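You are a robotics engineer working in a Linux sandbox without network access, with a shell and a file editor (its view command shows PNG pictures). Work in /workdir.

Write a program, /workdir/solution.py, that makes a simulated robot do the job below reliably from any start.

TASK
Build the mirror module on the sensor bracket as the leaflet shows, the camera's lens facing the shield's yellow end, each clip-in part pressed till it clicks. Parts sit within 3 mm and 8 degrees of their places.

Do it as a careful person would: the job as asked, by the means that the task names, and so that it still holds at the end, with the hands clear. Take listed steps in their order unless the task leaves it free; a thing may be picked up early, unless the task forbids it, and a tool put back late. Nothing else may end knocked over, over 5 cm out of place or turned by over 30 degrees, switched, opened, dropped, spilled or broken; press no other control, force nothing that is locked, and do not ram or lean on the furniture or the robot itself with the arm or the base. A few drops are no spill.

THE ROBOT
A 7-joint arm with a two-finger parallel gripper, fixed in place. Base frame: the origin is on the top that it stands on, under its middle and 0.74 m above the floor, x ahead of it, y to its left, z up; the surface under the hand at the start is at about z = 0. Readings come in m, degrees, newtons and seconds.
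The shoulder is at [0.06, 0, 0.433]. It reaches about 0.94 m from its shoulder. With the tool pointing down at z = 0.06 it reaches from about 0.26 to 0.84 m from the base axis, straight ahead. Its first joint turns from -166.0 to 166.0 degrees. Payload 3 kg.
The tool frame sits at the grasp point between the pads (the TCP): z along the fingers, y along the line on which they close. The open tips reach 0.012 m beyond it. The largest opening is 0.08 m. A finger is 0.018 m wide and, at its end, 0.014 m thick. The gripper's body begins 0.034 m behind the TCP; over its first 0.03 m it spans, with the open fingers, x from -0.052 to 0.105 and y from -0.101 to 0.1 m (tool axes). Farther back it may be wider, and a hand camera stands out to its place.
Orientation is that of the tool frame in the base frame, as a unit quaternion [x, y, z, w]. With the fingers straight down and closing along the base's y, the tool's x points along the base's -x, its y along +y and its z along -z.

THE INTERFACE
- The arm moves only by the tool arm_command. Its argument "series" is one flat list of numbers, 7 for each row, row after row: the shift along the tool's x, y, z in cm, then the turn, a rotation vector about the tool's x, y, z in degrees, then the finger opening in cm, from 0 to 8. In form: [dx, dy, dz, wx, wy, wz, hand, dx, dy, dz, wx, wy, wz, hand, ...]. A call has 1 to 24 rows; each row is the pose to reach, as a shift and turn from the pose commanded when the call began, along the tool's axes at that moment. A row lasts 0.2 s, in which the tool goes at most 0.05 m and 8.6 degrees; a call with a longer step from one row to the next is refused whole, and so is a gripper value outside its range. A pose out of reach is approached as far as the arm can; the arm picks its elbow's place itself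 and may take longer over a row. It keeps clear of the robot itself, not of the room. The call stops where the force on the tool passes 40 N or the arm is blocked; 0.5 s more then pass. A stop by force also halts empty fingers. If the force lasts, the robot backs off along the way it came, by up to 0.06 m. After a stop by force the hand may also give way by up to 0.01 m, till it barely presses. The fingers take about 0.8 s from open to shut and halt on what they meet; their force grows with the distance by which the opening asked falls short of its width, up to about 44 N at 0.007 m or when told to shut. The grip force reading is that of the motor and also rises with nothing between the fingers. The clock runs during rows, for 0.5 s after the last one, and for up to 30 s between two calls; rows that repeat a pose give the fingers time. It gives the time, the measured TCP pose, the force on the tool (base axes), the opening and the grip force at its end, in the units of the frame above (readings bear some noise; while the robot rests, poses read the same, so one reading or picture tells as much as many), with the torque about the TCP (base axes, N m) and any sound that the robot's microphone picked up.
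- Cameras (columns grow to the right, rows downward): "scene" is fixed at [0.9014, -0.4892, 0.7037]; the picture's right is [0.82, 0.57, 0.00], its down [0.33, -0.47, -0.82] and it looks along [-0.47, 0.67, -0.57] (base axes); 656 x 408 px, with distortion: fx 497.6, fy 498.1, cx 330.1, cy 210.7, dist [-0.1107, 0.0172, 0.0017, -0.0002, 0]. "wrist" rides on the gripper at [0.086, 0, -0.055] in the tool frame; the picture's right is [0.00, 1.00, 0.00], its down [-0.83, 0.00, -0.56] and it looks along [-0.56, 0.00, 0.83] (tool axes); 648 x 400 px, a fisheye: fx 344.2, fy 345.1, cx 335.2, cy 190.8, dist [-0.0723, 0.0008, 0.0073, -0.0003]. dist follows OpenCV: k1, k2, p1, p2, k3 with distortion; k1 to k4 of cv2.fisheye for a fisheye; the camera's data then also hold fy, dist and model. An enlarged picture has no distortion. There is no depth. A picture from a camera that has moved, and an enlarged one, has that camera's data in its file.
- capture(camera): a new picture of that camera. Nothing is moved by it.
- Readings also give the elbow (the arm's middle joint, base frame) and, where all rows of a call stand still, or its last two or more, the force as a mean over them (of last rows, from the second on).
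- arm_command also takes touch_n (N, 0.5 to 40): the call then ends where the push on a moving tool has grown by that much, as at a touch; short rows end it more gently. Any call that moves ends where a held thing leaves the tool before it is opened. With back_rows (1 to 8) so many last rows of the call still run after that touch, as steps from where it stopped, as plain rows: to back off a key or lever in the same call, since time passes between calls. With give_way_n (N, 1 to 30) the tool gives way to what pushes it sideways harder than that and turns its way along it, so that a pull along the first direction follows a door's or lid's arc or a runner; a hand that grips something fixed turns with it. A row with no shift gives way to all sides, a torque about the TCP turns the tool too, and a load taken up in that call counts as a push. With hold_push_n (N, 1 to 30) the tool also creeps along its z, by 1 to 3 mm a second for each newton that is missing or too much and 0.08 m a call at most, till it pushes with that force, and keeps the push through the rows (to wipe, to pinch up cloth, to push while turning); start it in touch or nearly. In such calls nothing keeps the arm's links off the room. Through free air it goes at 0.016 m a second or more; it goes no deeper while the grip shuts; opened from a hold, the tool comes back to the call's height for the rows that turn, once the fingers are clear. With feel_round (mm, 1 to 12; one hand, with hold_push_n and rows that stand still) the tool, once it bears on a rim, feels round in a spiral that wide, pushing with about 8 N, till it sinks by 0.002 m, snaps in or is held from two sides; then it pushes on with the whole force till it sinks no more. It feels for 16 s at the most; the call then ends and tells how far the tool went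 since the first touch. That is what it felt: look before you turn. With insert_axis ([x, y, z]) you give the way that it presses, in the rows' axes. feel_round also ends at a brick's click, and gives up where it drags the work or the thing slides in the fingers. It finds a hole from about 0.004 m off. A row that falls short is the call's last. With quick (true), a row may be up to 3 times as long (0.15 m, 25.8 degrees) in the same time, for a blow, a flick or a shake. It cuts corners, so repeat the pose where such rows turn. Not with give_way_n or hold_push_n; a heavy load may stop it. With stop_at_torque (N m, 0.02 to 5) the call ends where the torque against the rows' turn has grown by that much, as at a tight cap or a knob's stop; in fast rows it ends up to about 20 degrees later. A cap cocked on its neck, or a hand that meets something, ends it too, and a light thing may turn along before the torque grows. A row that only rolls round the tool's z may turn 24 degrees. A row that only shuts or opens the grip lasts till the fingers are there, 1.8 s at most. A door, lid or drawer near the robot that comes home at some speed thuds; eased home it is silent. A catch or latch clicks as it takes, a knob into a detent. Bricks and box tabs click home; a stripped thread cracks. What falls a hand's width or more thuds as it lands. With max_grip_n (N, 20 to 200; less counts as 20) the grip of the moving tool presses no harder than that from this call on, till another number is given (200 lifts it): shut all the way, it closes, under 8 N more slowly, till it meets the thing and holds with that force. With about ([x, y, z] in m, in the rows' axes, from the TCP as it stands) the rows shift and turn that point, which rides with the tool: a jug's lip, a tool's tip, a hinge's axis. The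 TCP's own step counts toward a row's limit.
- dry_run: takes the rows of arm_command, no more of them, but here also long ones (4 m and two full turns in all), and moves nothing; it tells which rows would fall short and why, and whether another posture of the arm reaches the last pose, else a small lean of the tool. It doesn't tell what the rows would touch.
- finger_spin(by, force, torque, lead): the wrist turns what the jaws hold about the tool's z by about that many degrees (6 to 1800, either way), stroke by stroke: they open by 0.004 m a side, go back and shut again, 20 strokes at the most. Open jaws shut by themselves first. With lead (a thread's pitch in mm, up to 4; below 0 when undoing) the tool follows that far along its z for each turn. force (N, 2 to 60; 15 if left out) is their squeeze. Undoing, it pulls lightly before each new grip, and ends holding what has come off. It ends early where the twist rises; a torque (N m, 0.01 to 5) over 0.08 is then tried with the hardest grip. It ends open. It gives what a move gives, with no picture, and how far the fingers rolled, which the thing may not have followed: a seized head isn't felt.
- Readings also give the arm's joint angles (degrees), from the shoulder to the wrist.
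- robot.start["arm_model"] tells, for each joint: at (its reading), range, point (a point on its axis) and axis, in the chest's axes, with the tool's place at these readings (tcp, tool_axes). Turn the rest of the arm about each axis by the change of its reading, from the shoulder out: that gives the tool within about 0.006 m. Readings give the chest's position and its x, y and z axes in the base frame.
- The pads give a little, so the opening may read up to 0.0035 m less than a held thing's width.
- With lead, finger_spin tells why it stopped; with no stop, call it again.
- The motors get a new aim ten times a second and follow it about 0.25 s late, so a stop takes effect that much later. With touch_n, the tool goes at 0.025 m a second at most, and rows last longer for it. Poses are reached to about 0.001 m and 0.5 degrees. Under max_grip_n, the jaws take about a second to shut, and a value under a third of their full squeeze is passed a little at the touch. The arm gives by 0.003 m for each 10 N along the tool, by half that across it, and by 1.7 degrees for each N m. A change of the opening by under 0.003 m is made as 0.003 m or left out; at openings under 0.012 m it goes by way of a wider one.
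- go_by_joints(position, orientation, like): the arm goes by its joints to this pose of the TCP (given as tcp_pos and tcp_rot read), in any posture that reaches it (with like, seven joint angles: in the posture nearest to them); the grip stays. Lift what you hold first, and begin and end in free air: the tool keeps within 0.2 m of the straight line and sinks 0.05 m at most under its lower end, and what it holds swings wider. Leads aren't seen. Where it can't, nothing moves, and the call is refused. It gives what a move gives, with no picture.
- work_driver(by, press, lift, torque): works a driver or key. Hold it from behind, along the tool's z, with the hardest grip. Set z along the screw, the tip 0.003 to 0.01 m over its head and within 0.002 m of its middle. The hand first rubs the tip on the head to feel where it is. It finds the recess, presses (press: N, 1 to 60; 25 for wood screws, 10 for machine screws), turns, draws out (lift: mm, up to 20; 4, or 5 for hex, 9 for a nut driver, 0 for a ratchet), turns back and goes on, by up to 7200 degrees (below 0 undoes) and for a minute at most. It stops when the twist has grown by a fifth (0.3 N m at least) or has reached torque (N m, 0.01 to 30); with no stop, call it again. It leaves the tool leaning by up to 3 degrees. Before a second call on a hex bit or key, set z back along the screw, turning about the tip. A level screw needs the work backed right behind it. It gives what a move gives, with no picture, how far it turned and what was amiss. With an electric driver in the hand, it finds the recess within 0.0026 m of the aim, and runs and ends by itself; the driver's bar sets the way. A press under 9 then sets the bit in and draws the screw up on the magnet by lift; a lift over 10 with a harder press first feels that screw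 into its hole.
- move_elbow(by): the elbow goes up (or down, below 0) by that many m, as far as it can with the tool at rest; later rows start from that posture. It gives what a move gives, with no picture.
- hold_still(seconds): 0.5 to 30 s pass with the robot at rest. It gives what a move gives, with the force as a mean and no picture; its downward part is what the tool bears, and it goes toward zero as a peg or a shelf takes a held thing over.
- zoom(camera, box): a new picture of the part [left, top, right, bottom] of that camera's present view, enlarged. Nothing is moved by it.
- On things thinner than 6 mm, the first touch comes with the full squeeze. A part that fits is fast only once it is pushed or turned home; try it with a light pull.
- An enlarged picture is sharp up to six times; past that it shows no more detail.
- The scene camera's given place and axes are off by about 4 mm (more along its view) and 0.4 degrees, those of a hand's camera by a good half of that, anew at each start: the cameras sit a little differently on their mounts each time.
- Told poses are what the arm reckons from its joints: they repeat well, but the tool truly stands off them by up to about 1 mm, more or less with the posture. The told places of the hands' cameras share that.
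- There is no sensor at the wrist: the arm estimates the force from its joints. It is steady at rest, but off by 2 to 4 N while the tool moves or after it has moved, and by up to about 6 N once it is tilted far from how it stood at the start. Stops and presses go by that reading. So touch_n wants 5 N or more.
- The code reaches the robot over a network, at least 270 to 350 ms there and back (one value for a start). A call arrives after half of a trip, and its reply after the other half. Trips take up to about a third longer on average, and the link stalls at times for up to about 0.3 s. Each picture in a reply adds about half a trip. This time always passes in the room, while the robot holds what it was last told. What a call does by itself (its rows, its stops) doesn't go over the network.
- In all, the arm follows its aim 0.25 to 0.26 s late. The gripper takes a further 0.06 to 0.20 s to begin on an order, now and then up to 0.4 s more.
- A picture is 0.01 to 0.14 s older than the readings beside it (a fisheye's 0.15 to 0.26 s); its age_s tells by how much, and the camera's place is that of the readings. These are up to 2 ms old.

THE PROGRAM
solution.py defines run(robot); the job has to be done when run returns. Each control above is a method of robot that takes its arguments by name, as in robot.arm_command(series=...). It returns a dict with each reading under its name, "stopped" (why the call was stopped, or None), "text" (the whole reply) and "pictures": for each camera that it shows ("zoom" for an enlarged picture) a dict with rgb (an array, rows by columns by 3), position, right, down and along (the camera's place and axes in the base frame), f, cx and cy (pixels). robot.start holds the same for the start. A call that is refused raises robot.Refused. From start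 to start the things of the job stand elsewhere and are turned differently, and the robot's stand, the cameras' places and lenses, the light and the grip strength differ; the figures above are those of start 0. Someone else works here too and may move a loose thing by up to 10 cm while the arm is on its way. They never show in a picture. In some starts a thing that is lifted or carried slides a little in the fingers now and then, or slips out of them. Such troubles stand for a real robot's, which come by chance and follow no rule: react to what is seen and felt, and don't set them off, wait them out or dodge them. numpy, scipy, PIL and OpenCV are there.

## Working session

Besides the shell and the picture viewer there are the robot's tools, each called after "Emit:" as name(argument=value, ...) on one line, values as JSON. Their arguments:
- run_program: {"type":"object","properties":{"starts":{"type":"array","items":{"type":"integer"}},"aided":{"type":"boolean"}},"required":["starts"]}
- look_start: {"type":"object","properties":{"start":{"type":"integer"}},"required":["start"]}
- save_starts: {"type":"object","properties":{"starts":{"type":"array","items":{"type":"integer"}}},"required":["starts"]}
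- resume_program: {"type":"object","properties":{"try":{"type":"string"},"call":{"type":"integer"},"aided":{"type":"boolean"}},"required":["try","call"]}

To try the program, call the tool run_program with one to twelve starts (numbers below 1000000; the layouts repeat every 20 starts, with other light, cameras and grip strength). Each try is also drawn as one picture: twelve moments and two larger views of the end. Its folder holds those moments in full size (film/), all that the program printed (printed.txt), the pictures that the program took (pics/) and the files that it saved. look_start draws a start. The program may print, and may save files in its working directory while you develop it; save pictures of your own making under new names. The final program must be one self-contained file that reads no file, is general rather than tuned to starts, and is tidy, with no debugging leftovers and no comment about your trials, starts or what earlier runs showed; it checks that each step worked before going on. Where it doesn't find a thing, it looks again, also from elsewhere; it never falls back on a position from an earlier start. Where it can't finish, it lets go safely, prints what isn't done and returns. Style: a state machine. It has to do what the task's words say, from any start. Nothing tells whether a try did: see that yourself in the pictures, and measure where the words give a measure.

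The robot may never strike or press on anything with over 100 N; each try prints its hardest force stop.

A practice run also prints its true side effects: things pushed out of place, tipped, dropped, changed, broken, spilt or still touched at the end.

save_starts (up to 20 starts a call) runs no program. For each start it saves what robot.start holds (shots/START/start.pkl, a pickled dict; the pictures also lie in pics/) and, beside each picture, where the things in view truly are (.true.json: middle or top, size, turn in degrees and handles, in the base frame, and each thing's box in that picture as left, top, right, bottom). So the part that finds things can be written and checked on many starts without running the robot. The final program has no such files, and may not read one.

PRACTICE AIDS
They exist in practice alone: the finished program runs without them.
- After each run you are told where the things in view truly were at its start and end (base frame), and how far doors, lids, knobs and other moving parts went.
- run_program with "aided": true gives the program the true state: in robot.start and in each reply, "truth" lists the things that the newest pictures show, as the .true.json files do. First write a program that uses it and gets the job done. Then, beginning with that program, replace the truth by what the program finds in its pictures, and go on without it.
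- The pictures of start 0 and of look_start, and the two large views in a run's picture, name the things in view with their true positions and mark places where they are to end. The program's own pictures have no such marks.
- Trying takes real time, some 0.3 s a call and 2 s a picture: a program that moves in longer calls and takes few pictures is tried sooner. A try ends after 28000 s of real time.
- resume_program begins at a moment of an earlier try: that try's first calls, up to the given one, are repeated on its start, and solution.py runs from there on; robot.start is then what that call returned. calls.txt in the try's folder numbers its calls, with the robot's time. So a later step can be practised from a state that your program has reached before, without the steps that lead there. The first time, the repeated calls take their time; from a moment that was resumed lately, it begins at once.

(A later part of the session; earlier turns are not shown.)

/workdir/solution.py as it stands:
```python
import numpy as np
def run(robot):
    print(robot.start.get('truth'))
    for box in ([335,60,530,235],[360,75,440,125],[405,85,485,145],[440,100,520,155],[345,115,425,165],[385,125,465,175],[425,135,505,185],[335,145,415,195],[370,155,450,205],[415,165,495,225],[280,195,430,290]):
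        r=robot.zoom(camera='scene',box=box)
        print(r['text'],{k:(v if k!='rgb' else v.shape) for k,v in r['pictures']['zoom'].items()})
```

View /workdir/pics/z1.png

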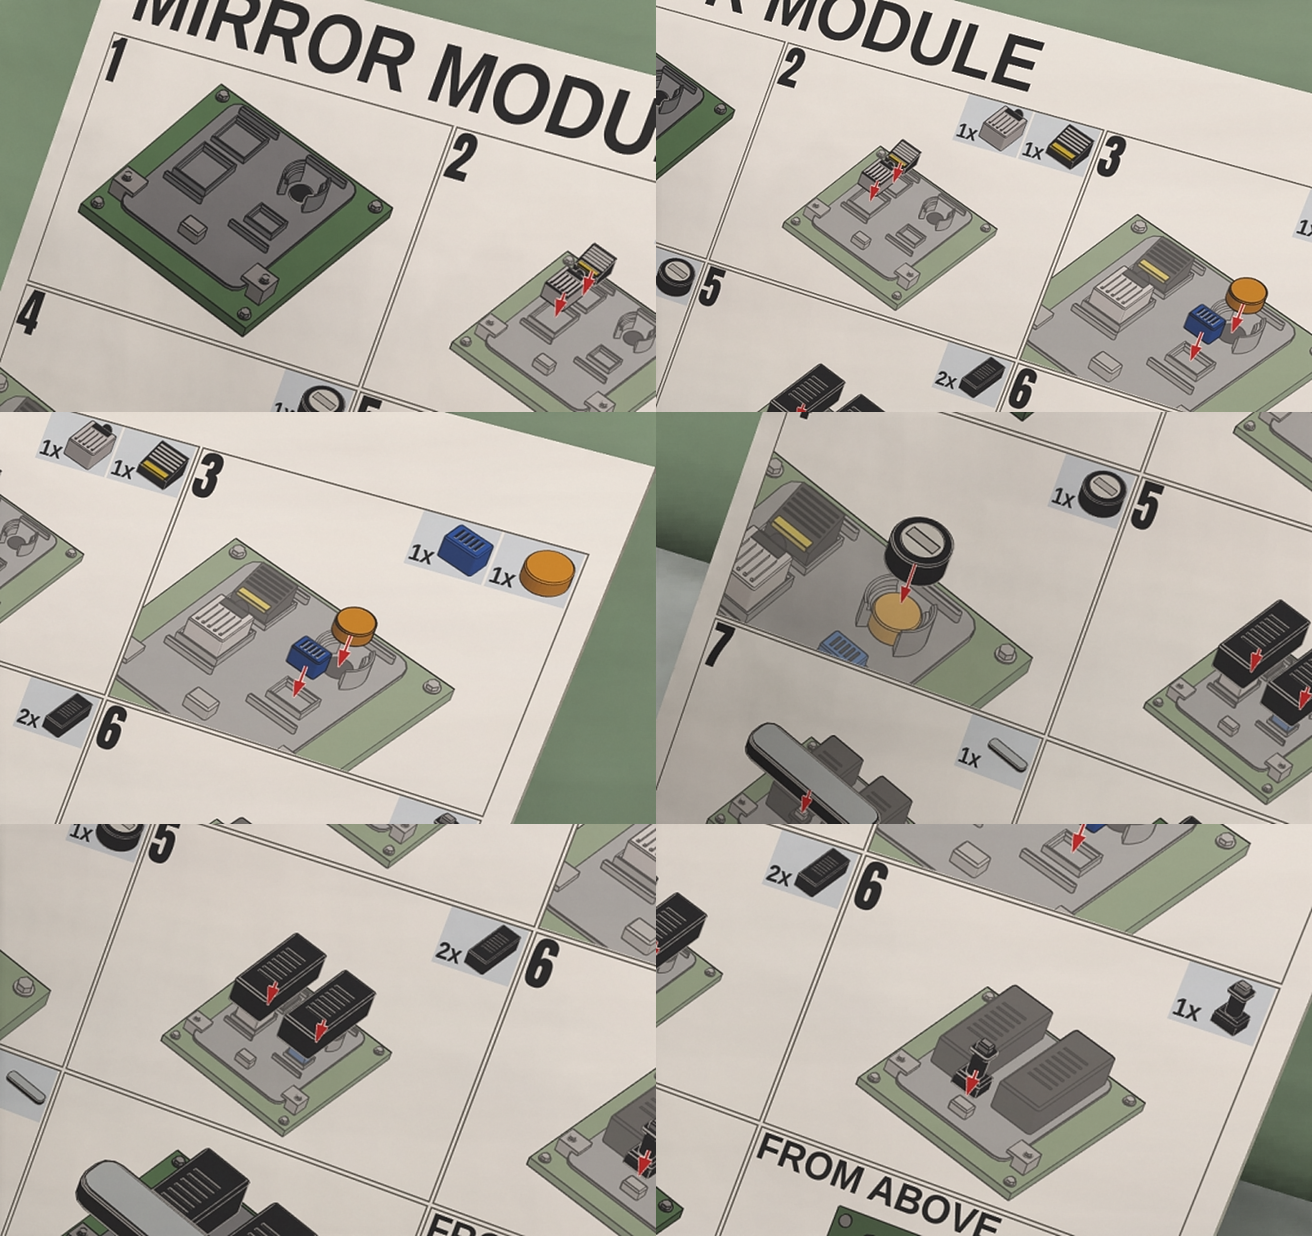

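View /workdir/pics/z2.png

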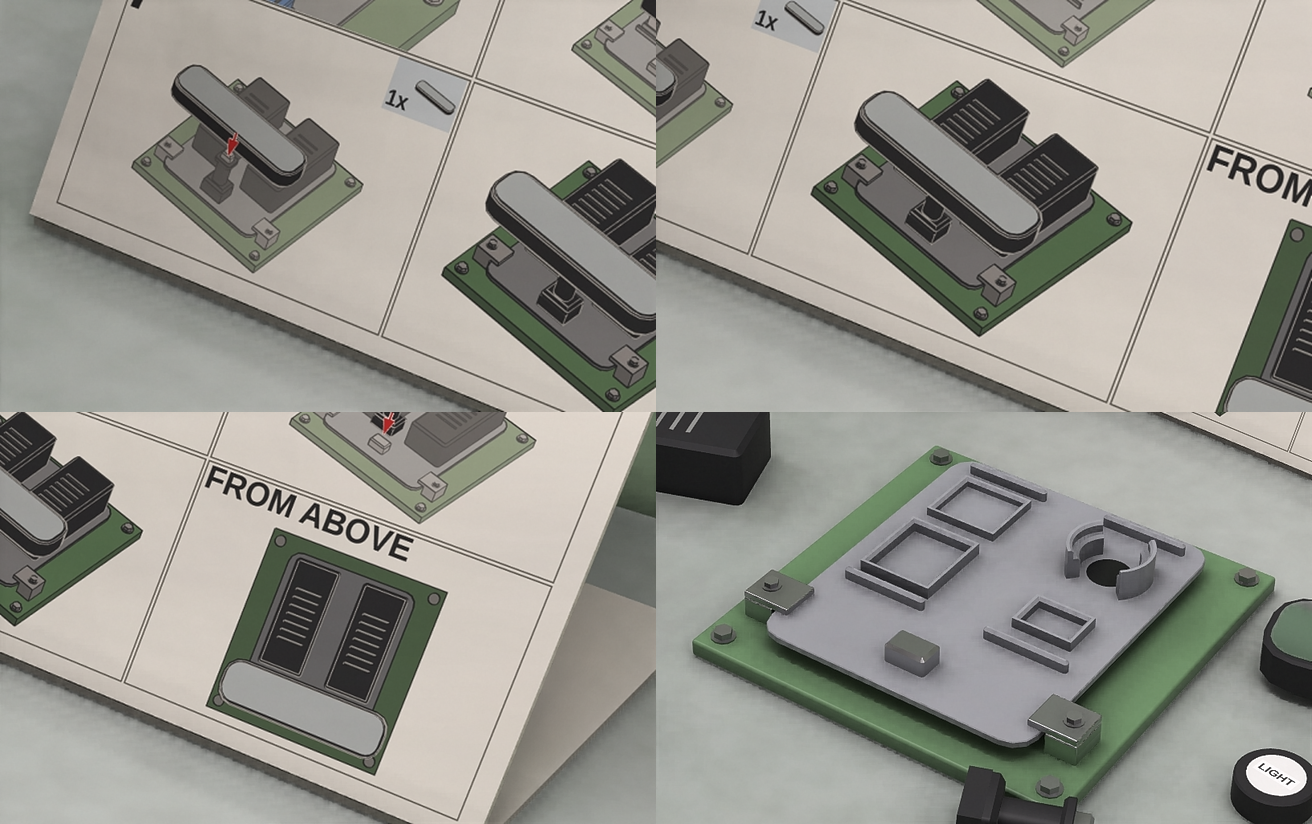

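Emit:
look_start(start=0)

```text
t: 0.0
tcp_pos: [0.2707, 0.4523, 0.292]
tcp_rot: [0.001, 1.0, -0.001, -0.001]
contact_force: [0.0, 0.0, 0.0]
torque: [0.0, 0.0, 0.0]
grip_width: 0.08
gripper_force: 0.0
joint angles: [64.3, 3.8, 0.7, 136.7, -0.1, 39.6, 65.1]
elbow: [0.1041, 0.093, 0.743]
chest position: [0.0001, -0.0001, 0.433]
chest axes: [[1.0, -0.0004, 0.0], [0.0004, 1.0, 0.0], [0.0, 0.0, 1.0]]
pictures: runs/003_start0/pics/000_scene.png, runs/003_start0/pics/000_wrist.png
```

View /workdir/runs/002_start0/film.png

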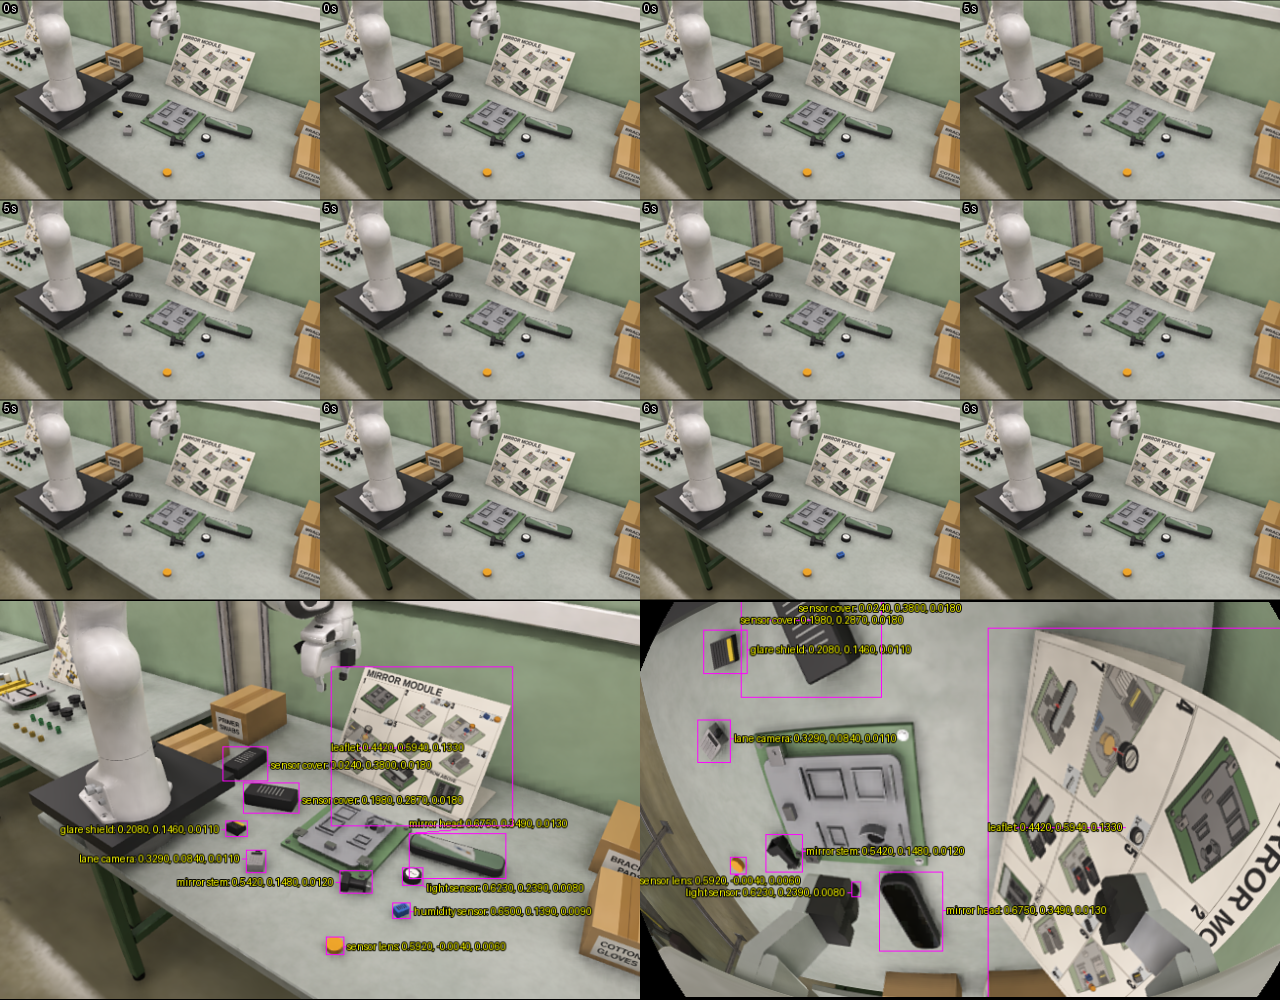

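```bash
mkdir -p /workdir/dev && cd /workdir && cat > dev/base0.py <<'E'
import numpy as np, cv2, pickle
from scipy.spatial.transform import Rotation as Rot
def Rz(a): return Rot.from_euler('z',a,degrees=True).as_matrix()
def Ry(a): return Rot.from_euler('y',a,degrees=True).as_matrix()
def Rx(a): return Rot.from_euler('x',a,degrees=True).as_matrix()
DOWN=np.diag([-1.,1,-1])
CAM_P=np.array([0.086,0,-0.055])
class Arm:
    def __init__(s,robot):
        s.r=robot; s.upd(robot.start); s.hand=8.0
    def upd(s,r):
        s.last=r
        if 'tcp_pos' in r:
            s.p=np.array(r['tcp_pos']); s.R=Rot.from_quat(r['tcp_rot']).as_matrix(); s.q=np.array(r['joint angles'])
        return r
    def move(s,p,R,hand=None,step=0.04,turn=8.0,hold=1,**kw):
        if hand is not None: s.hand=hand
        while True:
            d=s.R.T@(np.array(p)-s.p); w=Rot.from_matrix(s.R.T@R).as_rotvec(degrees=True)
            n=max(1,int(np.ceil(max(np.linalg.norm(d)/step,np.linalg.norm(w)/turn))))
            m=min(n,24-hold)
            rows=[[*(d*100*k/n),*(w*k/n),s.hand] for k in range(1,m+1)]
            if m==n: rows+= [rows[-1]]*hold
            r=s.upd(s.r.arm_command(series=[float(x) for row in rows for x in row],**kw))
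            if m==n or r['stopped']: return r
    def zoom(s,pt,half,cam='wrist'):
        pic=s.r.capture(camera=cam)['pictures'][cam] if cam not in s.last.get('pictures',{}) else s.last['pictures'][cam]
        u,v=proj(pic,np.array([pt]))[0]
        r=s.r.zoom(camera=cam,box=[float(u-half),float(v-half*0.62),float(u+half),float(v+half*0.62)])
        return r['pictures']['zoom']
def proj(pic,P):
    Q=(P-pic['position'])@np.array([pic['right'],pic['down'],pic['along']]).T
    x=Q[:,0]/Q[:,2];y=Q[:,1]/Q[:,2]
    m=pic.get('model')
    if m=='fisheye':
        r=np.hypot(x,y)+1e-12;t=np.arctan(r);k=pic['dist']
        s=t*(1+k[0]*t**2+k[1]*t**4+k[2]*t**6+k[3]*t**8)/r;x=x*s;y=y*s
    elif m=='radial':
        k=pic['dist'];r2=x*x+y*y;s=1+k[0]*r2+k[1]*r2*r2
        x,y=x*s+2*k[2]*x*y+k[3]*(r2+2*x*x),y*s+k[2]*(r2+2*y*y)+2*k[3]*x*y
    return np.c_[pic['f']*x+pic['cx'],pic.get('fy',pic['f'])*y+pic['cy']]
def view_pose(pt,dist,yaw,tilt=0):
    R=Rz(yaw)@DOWN@Ry(tilt)
    a=R@np.array([-0.5626,0,0.8268])
    return np.array(pt)-a*dist-R@CAM_P,R
E
cat dev/base0.py > solution.py; cat >> solution.py <<'E'
def run(robot):
    a=Arm(robot)
    T={t['name']:t for t in robot.start['truth']}
    r=a.move([0.3,0.25,0.3],DOWN)
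    print(r['text'],r.keys(),r['pictures'].keys())
    B=[0.44,0.29,0.02]
    for yaw,tilt,d in ((0,0,0.3),(90,0,0.25),(90,33,0.33),(170,0,0.25)):
        p,R=view_pose(B,d,yaw,tilt)
        r=a.move(p,R); print(p,r['text'])
        z=a.zoom(B,200)
    for n in ('glare shield','lane camera','mirror stem','light sensor','humidity sensor','sensor lens','mirror head','sensor cover'):
        c=T[n]['centre']
        if n=='sensor cover': c=[0.198,0.287,0.018]
        for yaw in (170,60) if n in('glare shield','lane camera','mirror stem') else (60,):
            p,R=view_pose(c,0.22,yaw,0)
            r=a.move(p,R); print(n,p,a.p,a.q,r['stopped'])
            z=a.zoom(c,180 if n in('mirror head','sensor cover') else 75)
    print(robot.dry_run(series=[50,0,0,0,0,0,8, -70,0,0,0,0,0,8]))
E
```

```text
(no output)
```

Emit:
run_program(starts=[0], aided=true)

```text
start 0: the program ran to its end; ended at 58 s after 47 calls; force stops 0; side effects: none; picture: runs/004_start0/film.png
truly, at the start (base frame, m): sensor lens middle [0.592, -0.004, 0.006], turned 158.0 degrees; glare shield middle [0.208, 0.146, 0.011], turned -179.0 degrees; lane camera middle [0.329, 0.084, 0.011], turned 33.0 degrees; light sensor middle [0.623, 0.239, 0.008], turned -10.0 degrees; humidity sensor middle [0.65, 0.139, 0.009], turned -119.0 degrees; sensor cover middle [0.198, 0.287, 0.018], turned -71.0 degrees; sensor cover middle [0.024, 0.38, 0.018], turned 3.0 degrees; mirror stem middle [0.542, 0.148, 0.012], turned 114.0 degrees; mirror head middle [0.675, 0.349, 0.013], turned -170.0 degrees; leaflet middle [0.442, 0.594, 0.133], turned -4.0 degrees
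truly, at the end (base frame, m): sensor lens middle [0.592, -0.004, 0.006], turned 158.0 degrees; glare shield middle [0.208, 0.146, 0.011], turned -179.0 degrees; lane camera middle [0.329, 0.084, 0.011], turned 33.0 degrees; light sensor middle [0.623, 0.239, 0.008], turned -10.0 degrees; humidity sensor middle [0.65, 0.139, 0.009], turned -119.0 degrees; sensor cover middle [0.198, 0.287, 0.018], turned -71.0 degrees; sensor cover middle [0.024, 0.38, 0.018], turned 3.0 degrees; mirror stem middle [0.542, 0.148, 0.012], turned 114.0 degrees; mirror head middle [0.675, 0.349, 0.013], turned -170.0 degrees; lens tissue carton middle [-0.14, 0.33, 0.033], turned -4.0 degrees; leaflet middle [0.442, 0.594, 0.133], turned -4.0 degrees
  ] [0.6043 0.2064 0.1343] [  1.6  36.4  17.9 117.7 -22.   29.3 -24.1] None
humidity sensor [0.631114   0.10628849 0.135896  ] [0.6315 0.106  0.1365] [ -8.   35.9  17.3 118.1 -21.3  29.2 -35.3] None
sensor lens [ 0.573114   -0.03671151  0.132896  ] [ 0.573  -0.0369  0.1329] [-22.8  29.1  15.7 132.3 -21.7  20.3 -48.6] None
mirror head [0.656114   0.31628849 0.139896  ] [0.6555 0.3165 0.1379] [ 11.4  47.9  18.6  95.1 -21.6  40.8 -19.1] None
sensor cover [0.179114   0.25428849 0.144896  ] [0.1791 0.2526 0.1463] [ 47.4   7.1   5.1 172.4 -41.4   0.8  33.7] None
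{'stopped': None, 'text': "would fall short: row 1, 2 (row 1: the arm would meet the robot's body; short by 0.422 m and 0.0 degrees; no clear posture reaches the last pose from here)", 'would fall short': "row 1, 2 (row 1: the arm would meet the robot's body; short by 0.422 m and 0.0 degrees; no clear posture reaches the last pose from here)", 'truth': [{'name': 'sensor lens', 'centre': [0.592, -0.004, 0.006], 'size': [0.032, 0.032, 0.012], 'yaw': 158.0, 'tilt': 0, 'foot_top_z': [0.0, 0.012]}, {'name': 'glare shield', 'centre': [0.208, 0.146, 0.011], 'size': [0.036, 0.032, 0.022], 'yaw': -179.0, 'tilt': 0, 'foot_top_z': [0.0, 0.022]}, {'name': 'lane camera', 'centre': [0.329, 0.084, 0.011], 'size': [0.036, 0.05, 0.022], 'yaw': 33.0, 'tilt': 0, 'foot_top_z': [0.0, 0.022]}, {'name': 'light sensor', 'centre': [0.623, 0.239, 0.008], 'size': [0.04, 0.04, 0.016], 'yaw': -10.0, 'tilt': 0, 'foot_top_z': [0.0, 0.016]}, {'name': 'humidity sensor', 'centre': [0.65, 0.139, 0.009], 'size': [0.028, 0.018, 0.017], 'yaw': -119.0, 'tilt': 0, 'foot_top_z': [0.0, 0.017]}, {'name': 'sensor cover', 'centre': [0.198, 0.287, 0.018], 'size': [0.056, 0.13, 0.036], 'yaw': -71.0, 'tilt': 0, 'foot_top_z': [0.0, 0.036]}, {'name': 'sensor cover', 'centre': [0.024, 0.38, 0.018], 'size': [0.056, 0.13, 0.036], 'yaw': 3.0, 'tilt': 0, 'foot_top_z': [0.0, 0.036]}, {'name': 'mirror stem', 'centre': [0.542, 0.148, 0.012], 'size': [0.034, 0.026, 0.061], 'yaw': 114.0, 'tilt': 93, 'foot_top_z': [-0.002, 0.026]}, {'name': 'mirror head', 'centre': [0.675, 0.349, 0.013], 'size': [0.21, 0.056, 0.026], 'yaw': -170.0, 'tilt': 0, 'foot_top_z': [0.0, 0.026]}, {'name': 'lens tissue carton', 'centre': [-0.14, 0.33, 0.033], 'size': [0.13, 0.17, 0.065], 'yaw': -4.0, 'tilt': 0, 'foot_top_z': [0.0, 0.065]}, {'name': 'leaflet',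 'centre': [0.442, 0.594, 0.133], 'size': [0.42, 0.193, 0.265], 'yaw': -4.0, 'tilt': 0, 'foot_top_z': [0.0, 0.265]}], 'pictures': {}}
```

```bash
cd /workdir; head -60 runs/004_start0/printed.txt | cut -c1-250; ls runs/004_start0/pics | tr '\n' ' '; cat > dev/mont.py <<'E'
import cv2,glob,sys,numpy as np,os
def mont(files,out,cols=2,scale=1.0):
    im=[]
    for f in files:
        i=cv2.imread(f); j=np.zeros((412,656,3),np.uint8); h,w=min(412,i.shape[0]),min(656,i.shape[1]); j[:h,:w]=i[:h,:w]
        j=cv2.resize(j,None,fx=scale,fy=scale,interpolation=cv2.INTER_AREA)
        cv2.putText(j,os.path.basename(f)[:-4],(3,14),0,0.5,(0,0,255),1); im.append(j)
    while len(im)%cols: im.append(im[0]*0)
    cv2.imwrite(out,np.vstack([np.hstack(im[i:i+cols]) for i in range(0,len(im),cols)]))
if __name__=='__main__':
    run=glob.glob(f'/workdir/runs/{int(sys.argv[1]):03d}_*')[0]
    f=sorted(glob.glob(f'{run}/pics/*{sys.argv[2]}*.png'))
    f=eval('f['+sys.argv[3]+']') if ':' in sys.argv[3] else [f[int(k)] for k in sys.argv[3].split(',')]
    mont(f,sys.argv[4] if len(sys.argv)>4 else '/workdir/pics/v.png',int(sys.argv[5]) if len(sys.argv)>5 else 2,float(sys.argv[6]) if len(sys.argv)>6 else 1)
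E
python3 dev/mont.py 4 zoom 0:4 pics/a.png;python3 dev/mont.py 4 zoom 4:10 pics/b.png;python3 dev/mont.py 4 zoom 10:16 pics/c.png
```

```text
t: 2.1
tcp_pos: [0.2993, 0.2506, 0.2994]
tcp_rot: [0.001, 1.0, 0.0, -0.001]
contact_force: [-0.1, -0.5, -0.8]
torque: [0.05, -0.05, -0.03]
grip_width: 0.08
gripper_force: 0.0
joint angles: [54.2, -22.6, -9.0, 164.0, -5.5, 38.5, 50.3]
elbow: [0.043, -0.0449, 0.756]
joints allow a turn about the tool's z of: [100.0, -300.0]
chest position: [0.0001, -0.0002, 0.433]
chest axes: [[1.0, -0.0001, 0.0], [0.0001, 1.0, 0.0], [0.0, 0.0, 1.0]] dict_keys(['stopped', 'text', 't', 'tcp_pos', 'tcp_rot', 'contact_force', 'torque', 'grip_width', 'gripper_force', 'joint angles', 'elbow', "joints allow a turn about the tool's z
[0.35722 0.29    0.21304] t: 3.8
tcp_pos: [0.3578, 0.2891, 0.2138]
tcp_rot: [0.001, 1.0, -0.001, -0.001]
contact_force: [-0.7, 0.0, -0.7]
torque: [-0.02, -0.11, -0.16]
grip_width: 0.08
gripper_force: 0.0
joint angles: [55.0, 3.7, -10.5, 153.5, 1.8, 23.0, 42.9]
elbow: [0.1311, 0.075, 0.743]
joints allow a turn about the tool's z of: [70.0, -250.0]
chest position: [0.0001, -0.0001, 0.433]
chest axes: [[1.0, 0.0, 0.0], [0.0, 1.0, 0.0], [0.0, 0.0, 1.0]]
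[0.44    0.23535 0.1717 ] t: 8.3
tcp_pos: [0.4408, 0.2363, 0.1723]
tcp_rot: [0.709, -0.705, -0.001, -0.001]
contact_force: [0.6, -0.2, -0.8]
torque: [0.1, 0.07, -0.08]
grip_width: 0.08
gripper_force: 0.0
joint angles: [31.4, 14.8, 0.3, 146.8, 0.0, 18.4, -58.6]
elbow: [0.197, 0.084, 0.717]
joints allow a turn about the tool's z of: [220.0, -190.0]
chest position: [0.0001, -0.0001, 0.433]
chest axes: [[1.0, 0.0, 0.0], [0.0, 1.0, 0.0], [0.0, 0.0, 1.0]]
[0.44       0.32506611 0.25697699] t: 11.4
tcp_pos: [0.4402, 0.325, 0.2571]
tcp_rot: [-0.676, 0.681, -0.201, -0.198]
contact_force: [0.4, -0.9, -0.2]
torque: [-0.01, -0.13, -0.06]
grip_width: 0.08
gripper_force: 0.1
joint angles: [54.9, 19.8, -7.4, 118.5, -20.7, 68.3, -30.1]
elbow: [0.1747, 0.1441, 0.7031]
joints allow a turn about the tool's z of: [200.0, -180.0]
chest position: [0.0001, -0.0001, 0.433]
chest axes: [[1.0, 0.0001, 0.0], [-0.0001, 1.0, 0.0], [0.0, 0.0, 1.0]]
[0.49381974 0.28051013 0.1717    ] t: 16.0
tcp_pos: [0.4934, 0.2807, 0.1718]
tcp_rot: [0.996, -0.085, 0.002, 0.001]
contact_force: [0.0, -0.4, -1.1]
torque: [0.1, 0.02, 0.02]
grip_width: 0.08
gripper_force: 0.1
joint angles: [21.0, 22.5, 10.8, 133.5, -10.3, 24.6, -130.0]
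elbow: [0.2369, 0.0849, 0.6939]
joints allow a turn about the tool's z of: [300.0, -110.0]
chest position: [0.0001, -0.0001, 0.433]
chest axes: [[1.0, 0.0, 0.0], [0.0, 1.0, 0.0], [0.0, 0.0, 1.0]]
000_scene.json 000_scene.png 000_wrist.json 000_wrist.png 003_wrist.json 003_wrist.png 004_zoom.json 004_zoom.png 007_wrist.json 007_wrist.png 008_zoom.json 008_zoom.png 010_wrist.json 010_wrist.png 011_zoom.json 011_zoom.png 014_wrist.json 014_wrist.png 015_zoom.json 015_zoom.png 017_wrist.json 017_wrist.png 018_zoom.json 018_zoom.png 021_wrist.json 021_wrist.png 022_zoom.json 022_zoom.png 024_wrist.json 024_wrist.png 025_zoom.json 025_zoom.png 028_wrist.json 028_wrist.png 029_zoom.json 029_zoom.png 031_wrist.json 031_wrist.png 033_zoom.json 033_zoom.png 035_wrist.json 035_wrist.png 036_zoom.json 036_zoom.png 039_wrist.json 039_wrist.png 040_zoom.json 040_zoom.png 042_wrist.json 042_wrist.png 043_zoom.json 043_zoom.png 046_wrist.json 046_wrist.png 047_zoom.json 047_zoom.png 050_wrist.json 050_wrist.png 051_zoom.json 051_zoom.png 053_wrist.json 053_wrist.png 054_zoom.json 054_zoom.png 
```

View /workdir/pics/a.png

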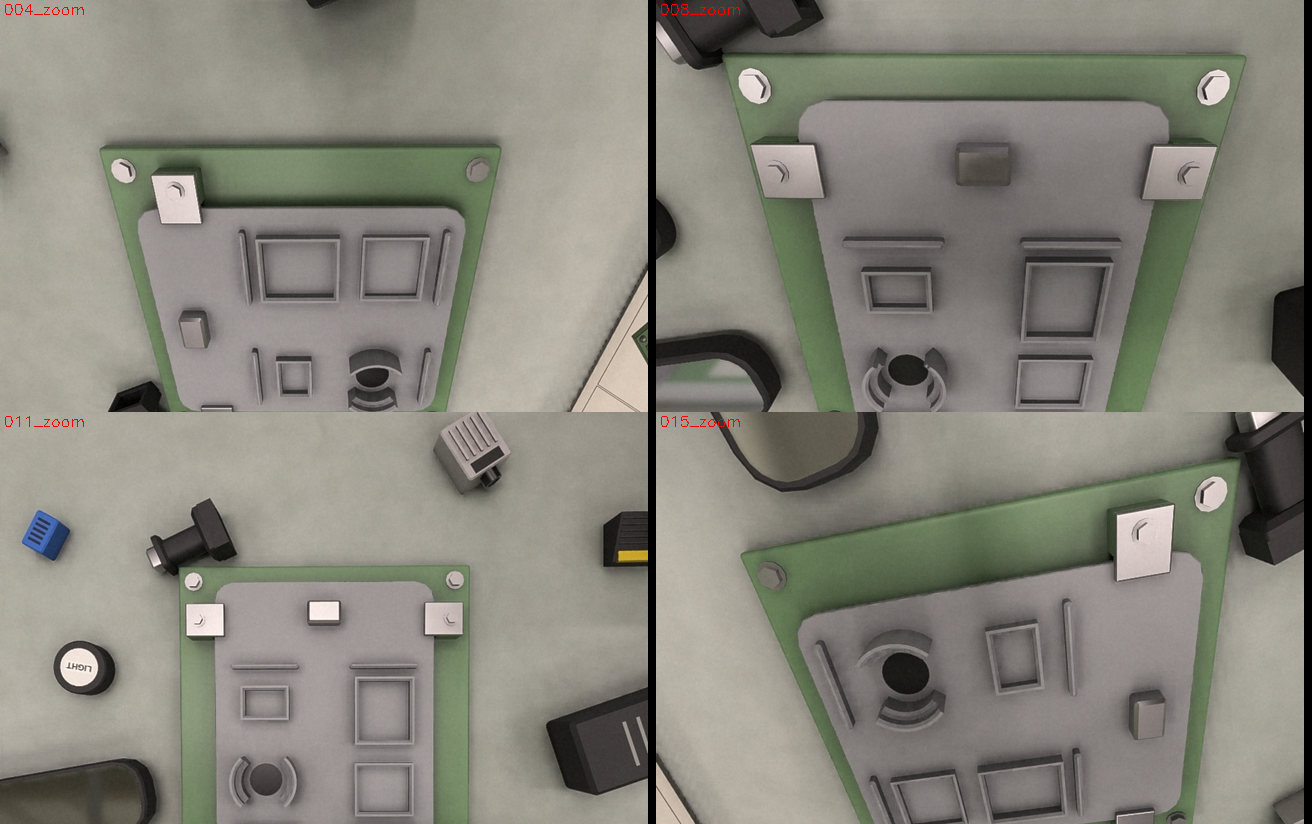

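View /workdir/pics/b.png

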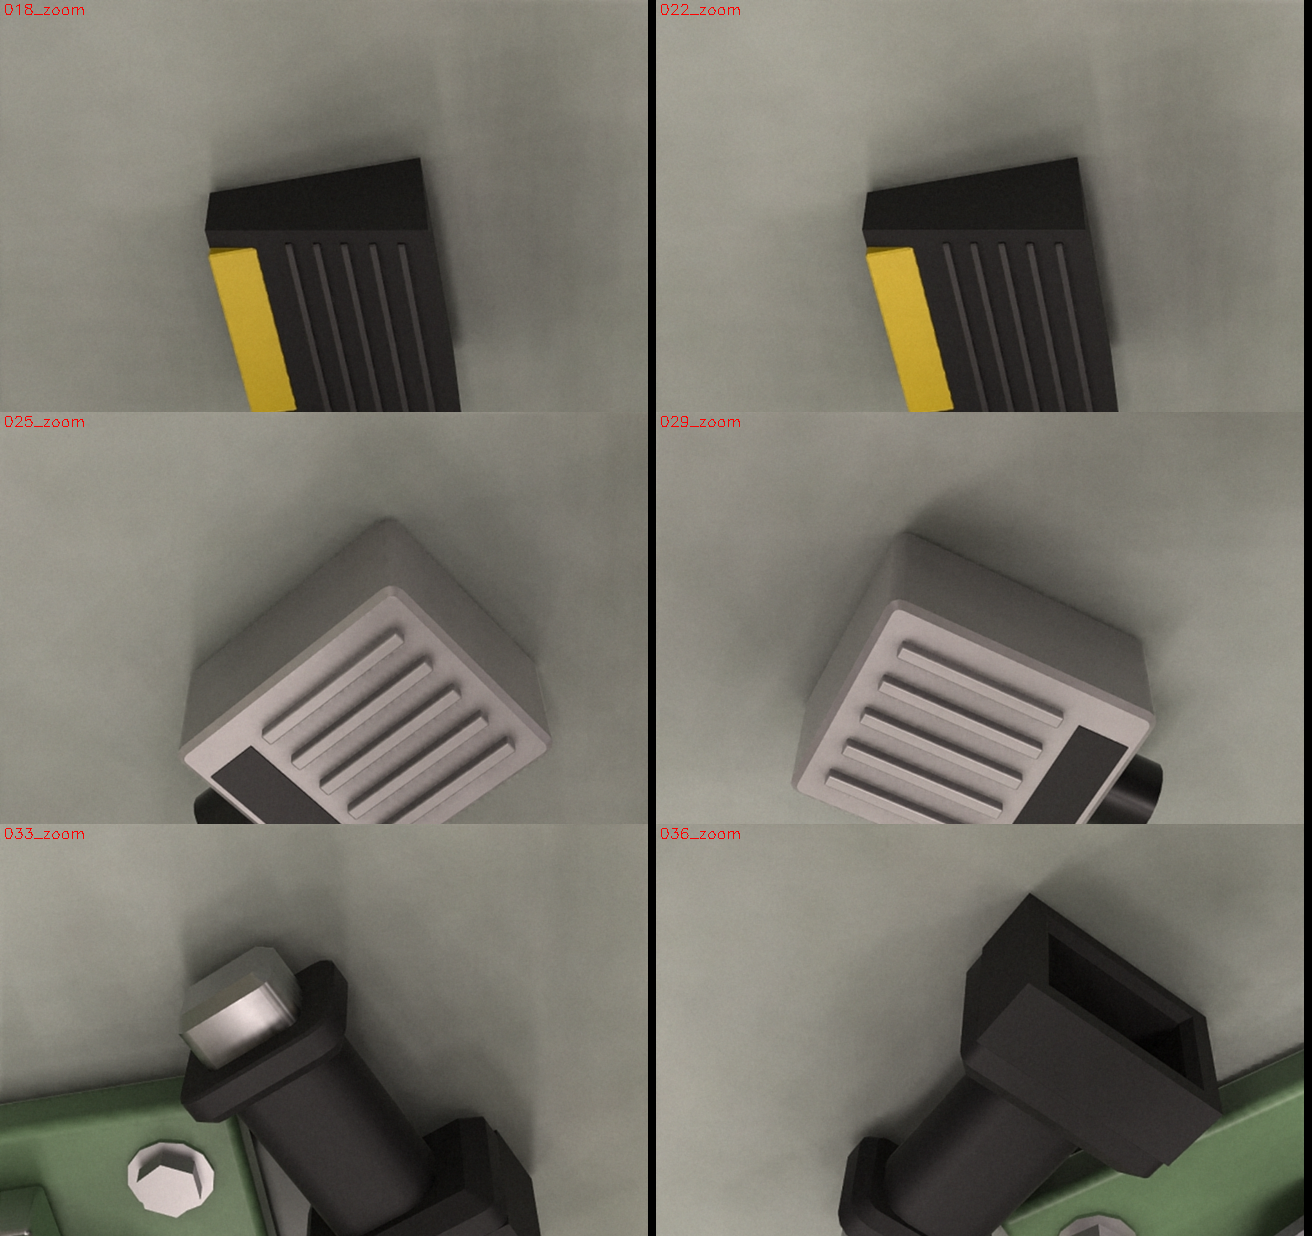

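View /workdir/pics/c.png

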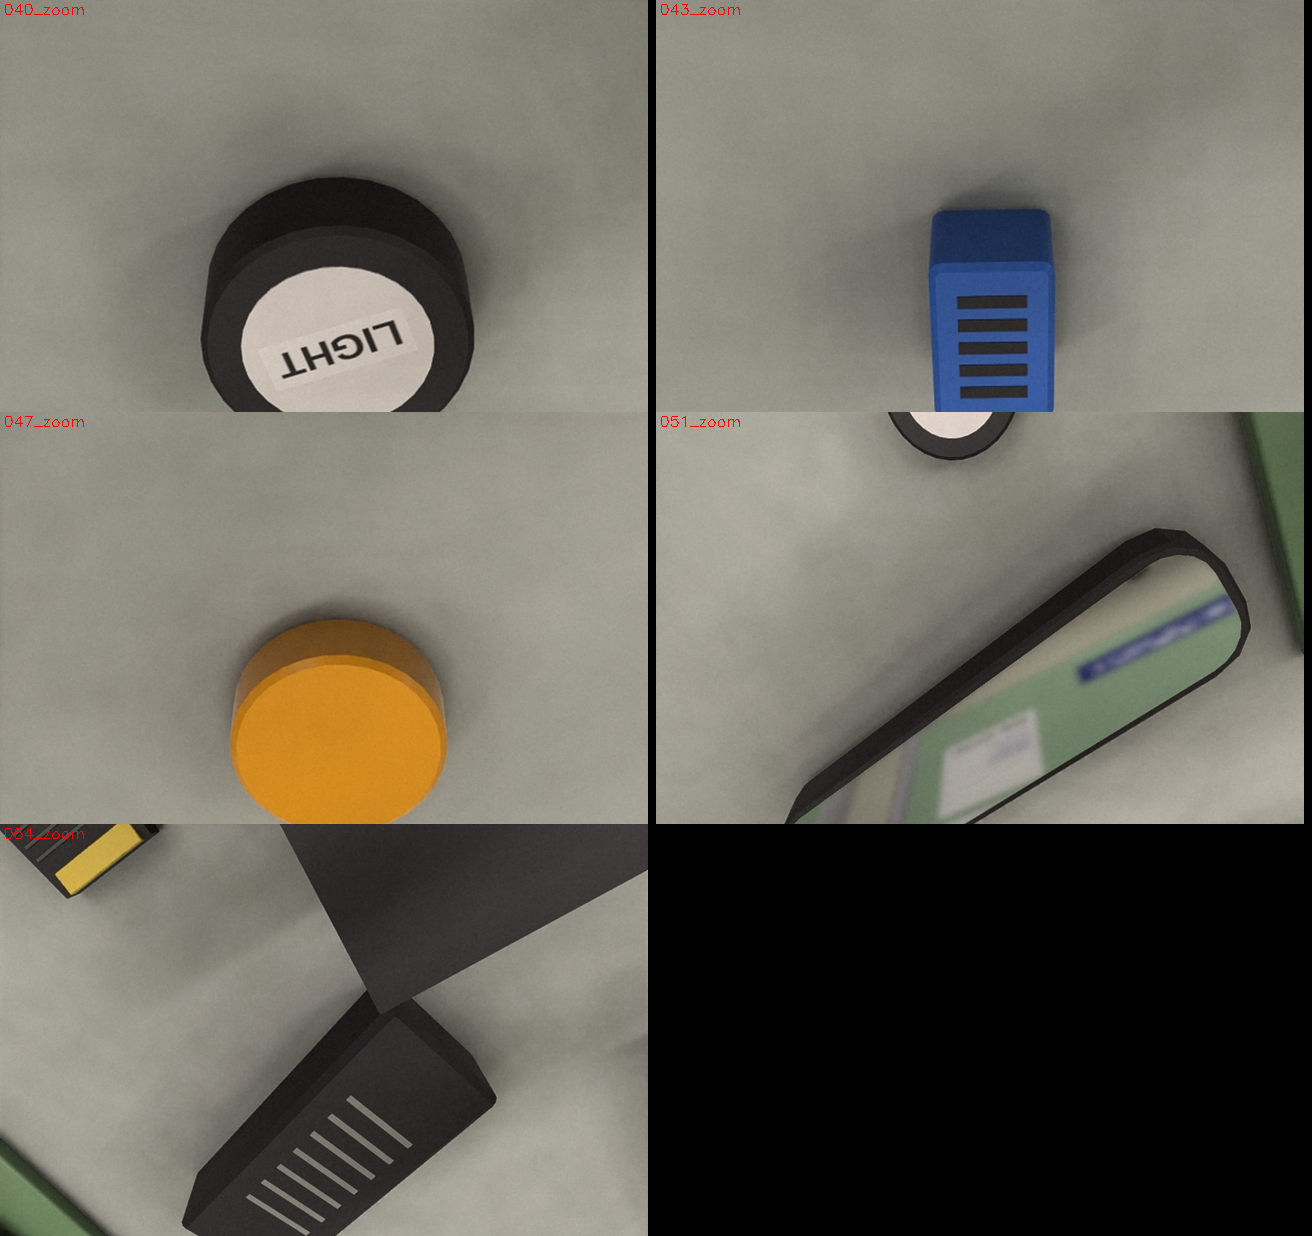

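```bash
cd /workdir; cd runs/004_start0; cat pics/039_wrist.json; echo; cat pics/040_zoom.json; echo; cat calls.txt | tr '\n' ';'; grep -A12 -n "glare" printed.txt | head -4 | cut -c1-200; cd ../..; python3 dev/mont.py 4 '' 22,23,6,7 pics/a.png
```

```text
{"position": [0.562, 0.1323, 0.1891], "right": [-0.864, 0.5034, 0.0013], "down": [0.4173, 0.7148, 0.5611], "along": [0.2816, 0.4853, -0.8277], "f": 344.2, "cx": 335.2, "cy": 190.8, "fy": 345.1, "dist": [-0.0723, 0.0008, 0.0073, -0.0003], "model": "fisheye", "age_s": 0.204}
{"position": [0.5619, 0.1324, 0.1891], "right": [-0.8641, 0.5033, 0.0012], "down": [0.4171, 0.7148, 0.5612], "along": [0.2816, 0.4854, -0.8276], "f": 1447.5, "cx": 318.6, "cy": 323.2, "age_s": 0.225}
1 2.1 s arm_command;2 3.8 s arm_command;3 4.1 s capture;4 4.6 s zoom;5 8.3 s arm_command;6 8.6 s capture;7 9.1 s zoom;8 11.4 s arm_command;9 11.8 s capture;10 12.4 s zoom;11 16.0 s arm_command;12 16.3 s capture;13 16.8 s zoom;14 20.1 s arm_command;15 20.5 s capture;16 21.0 s zoom;17 22.2 s arm_command;18 22.6 s capture;19 23.1 s zoom;20 25.1 s arm_command;21 25.4 s capture;22 26.0 s zoom;23 29.9 s arm_command;24 30.3 s capture;25 30.8 s zoom;26 34.9 s arm_command;27 35.2 s capture;28 35.7 s zoom;29 39.8 s arm_command;30 40.2 s capture;31 40.7 s zoom;32 42.6 s arm_command;33 43.0 s capture;34 43.6 s zoom;35 45.4 s arm_command;36 45.7 s capture;37 46.2 s zoom;38 48.2 s arm_command;39 48.6 s capture;40 49.1 s zoom;41 52.3 s arm_command;42 52.7 s capture;43 53.1 s zoom;44 56.9 s arm_command;45 57.2 s capture;46 57.8 s zoom;47 58.3 s dry_run;61:glare shield [0.24519816 0.13944096 0.137896  ] [0.2448 0.1388 0.1394] [ 47.3  10.8 -30.8 171.8 -83.   -5.5 -70.2] None
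62:glare shield [0.189114   0.11328849 0.137896  ] [0.2452 0.1387 0.1391] [ 47.4  11.  -30.9 171.6 -83.4  -5.5 -69.8] stopped in row 1: the arm was blocked (arm near the robot's body); the commanded p
63-lane camera [0.36619816 0.07744096 0.137896  ] [0.3659 0.0768 0.1372] [  -6.7   12.2    9.9  165.9  -40.6    3.1 -126.6] None
64-lane camera [0.310114   0.05128849 0.137896  ] [0.3101 0.0521 0.1386] [ 24.   10.1 -27.3 173.6 -55.7  -5.4  -7.2] None
```

View /workdir/pics/a.png

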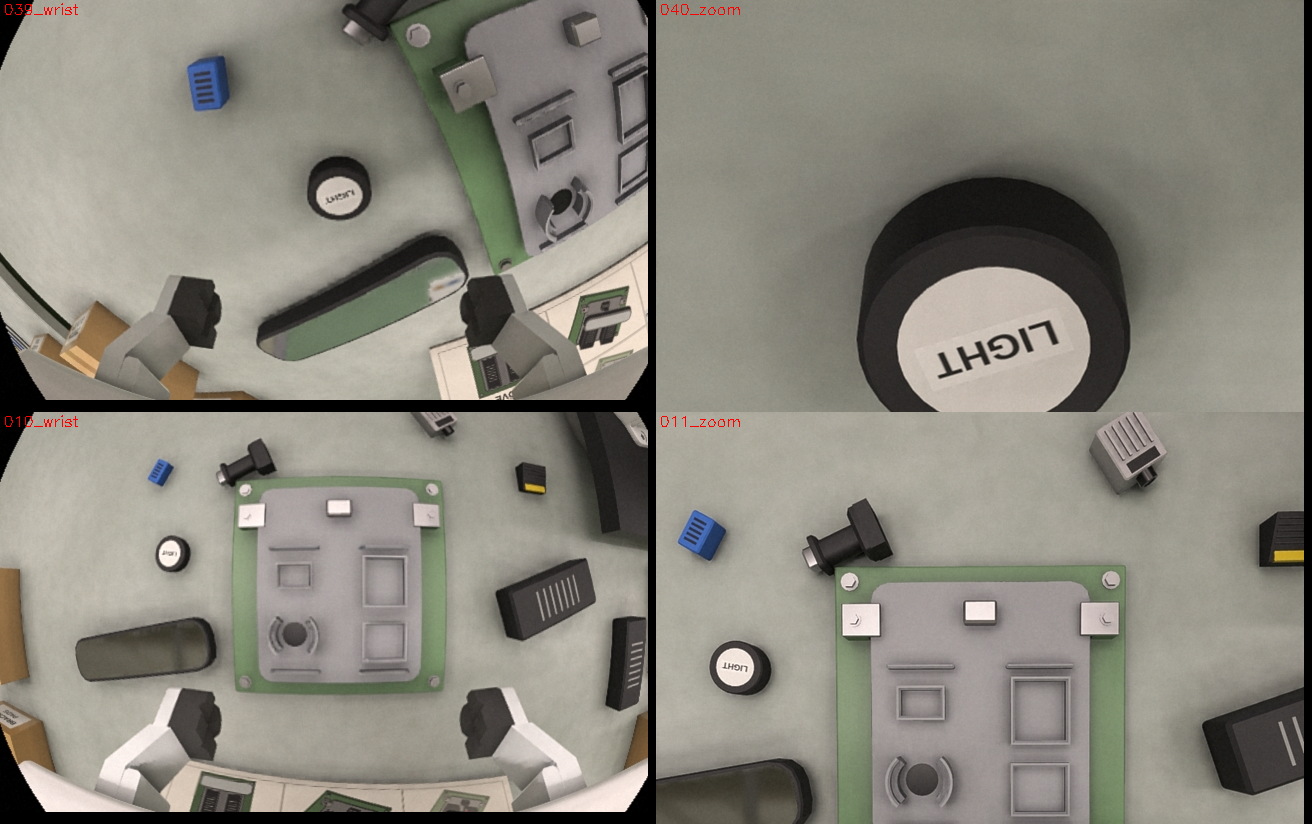

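```bash
cd /workdir; python3 -c "
import cv2,glob,json
for f in sorted(glob.glob('runs/004_start0/pics/*zoom.png')): j=json.load(open(f[:-3]+'json'));print(f[-12:],cv2.imread(f).shape,j['f'],j['cx'],j['cy'])"; sed -n 62p runs/004_start0/printed.txt
```

```text
004_zoom.png (648, 648, 3) 443.8 322.1 327.9
008_zoom.png (648, 648, 3) 443.7 318.4 328.1
011_zoom.png (648, 648, 3) 444.4 318.5 326.1
015_zoom.png (648, 648, 3) 444.1 322.4 320.9
018_zoom.png (648, 648, 3) 1447.5 329.6 327.4
022_zoom.png (648, 648, 3) 1447.5 330.3 326.4
025_zoom.png (648, 648, 3) 1447.5 325.1 320.6
029_zoom.png (648, 648, 3) 1446.1 315.1 334.8
033_zoom.png (648, 648, 3) 1446.1 322.9 315.5
036_zoom.png (648, 648, 3) 1446.1 315.7 331.3
040_zoom.png (648, 648, 3) 1447.5 318.6 323.2
043_zoom.png (648, 648, 3) 1447.5 320.6 327.7
047_zoom.png (648, 648, 3) 1446.1 313.8 334.5
051_zoom.png (648, 648, 3) 518.7 322.7 320.3
054_zoom.png (648, 648, 3) 519.1 319.5 324.8
glare shield [0.189114   0.11328849 0.137896  ] [0.2452 0.1387 0.1391] [ 47.4  11.  -30.9 171.6 -83.4  -5.5 -69.8] stopped in row 1: the arm was blocked (arm near the robot's body); the commanded pose is now the measured one
```

```bash
cd /workdir; sed -i 's/v-half\*0.62/v-half/; s/v+half\*0.62/v+half/' dev/base0.py
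python3 - <<'E'
import re
s=open('/workdir/dev/mont.py').read()
s=s.replace("j=np.zeros((412,656,3),np.uint8); h,w=min(412,i.shape[0]),min(656,i.shape[1])","j=np.zeros((H,656,3),np.uint8); h,w=min(H,i.shape[0]),min(656,i.shape[1])").replace("    im=[]\n","    im=[]; H=max(cv2.imread(f).shape[0] for f in files)\n")
open('/workdir/dev/mont.py','w').write(s)
E
cat dev/base0.py > solution.py; cat >> solution.py <<'E'
def run(robot):
    a=Arm(robot)
    T={t['name']:t for t in robot.start['truth']}
    r=a.move([0.3,0.25,0.3],DOWN)
    B=np.array([0.44,0.29,0.02])
    for yaw,tilt,d in ((0,0,0.26),(0,30,0.26),(90,0,0.24),(90,33,0.26),(170,0,0.24),(180,30,0.26),(45,-10,0.24),(135,-10,0.24)):
        p,R=view_pose(B,d,yaw,tilt)
        r=a.move(p,R,hold=3); print(p,a.p,r['stopped'])
        z=a.zoom(B,170)
        for o in ([-0.05,0.03,0],[0.05,0.04,0],[0.03,-0.05,0]):
            z=a.zoom(B+o,75)
    for n,yaws in (('lane camera',(170,120,250)),('mirror stem',(200,120,20)),('light sensor',(20,120)),('humidity sensor',(20,120)),('sensor lens',(20,120)),('mirror head',(20,120)),('sensor cover',(160,200)),('glare shield',(170,215))):
        c=T[n]['centre']
        if n=='sensor cover': c=[0.198,0.287,0.018]
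        for yaw in yaws:
          for tilt in (-12,25):
            p,R=view_pose(c,0.23,yaw,tilt)
            r=a.move(p,R,hold=3); print(n,p,a.p,a.q,r['stopped'])
            z=a.zoom(c,{'mirror head':160,'sensor cover':110}.get(n,58))
E
```

```text
(no output)
```

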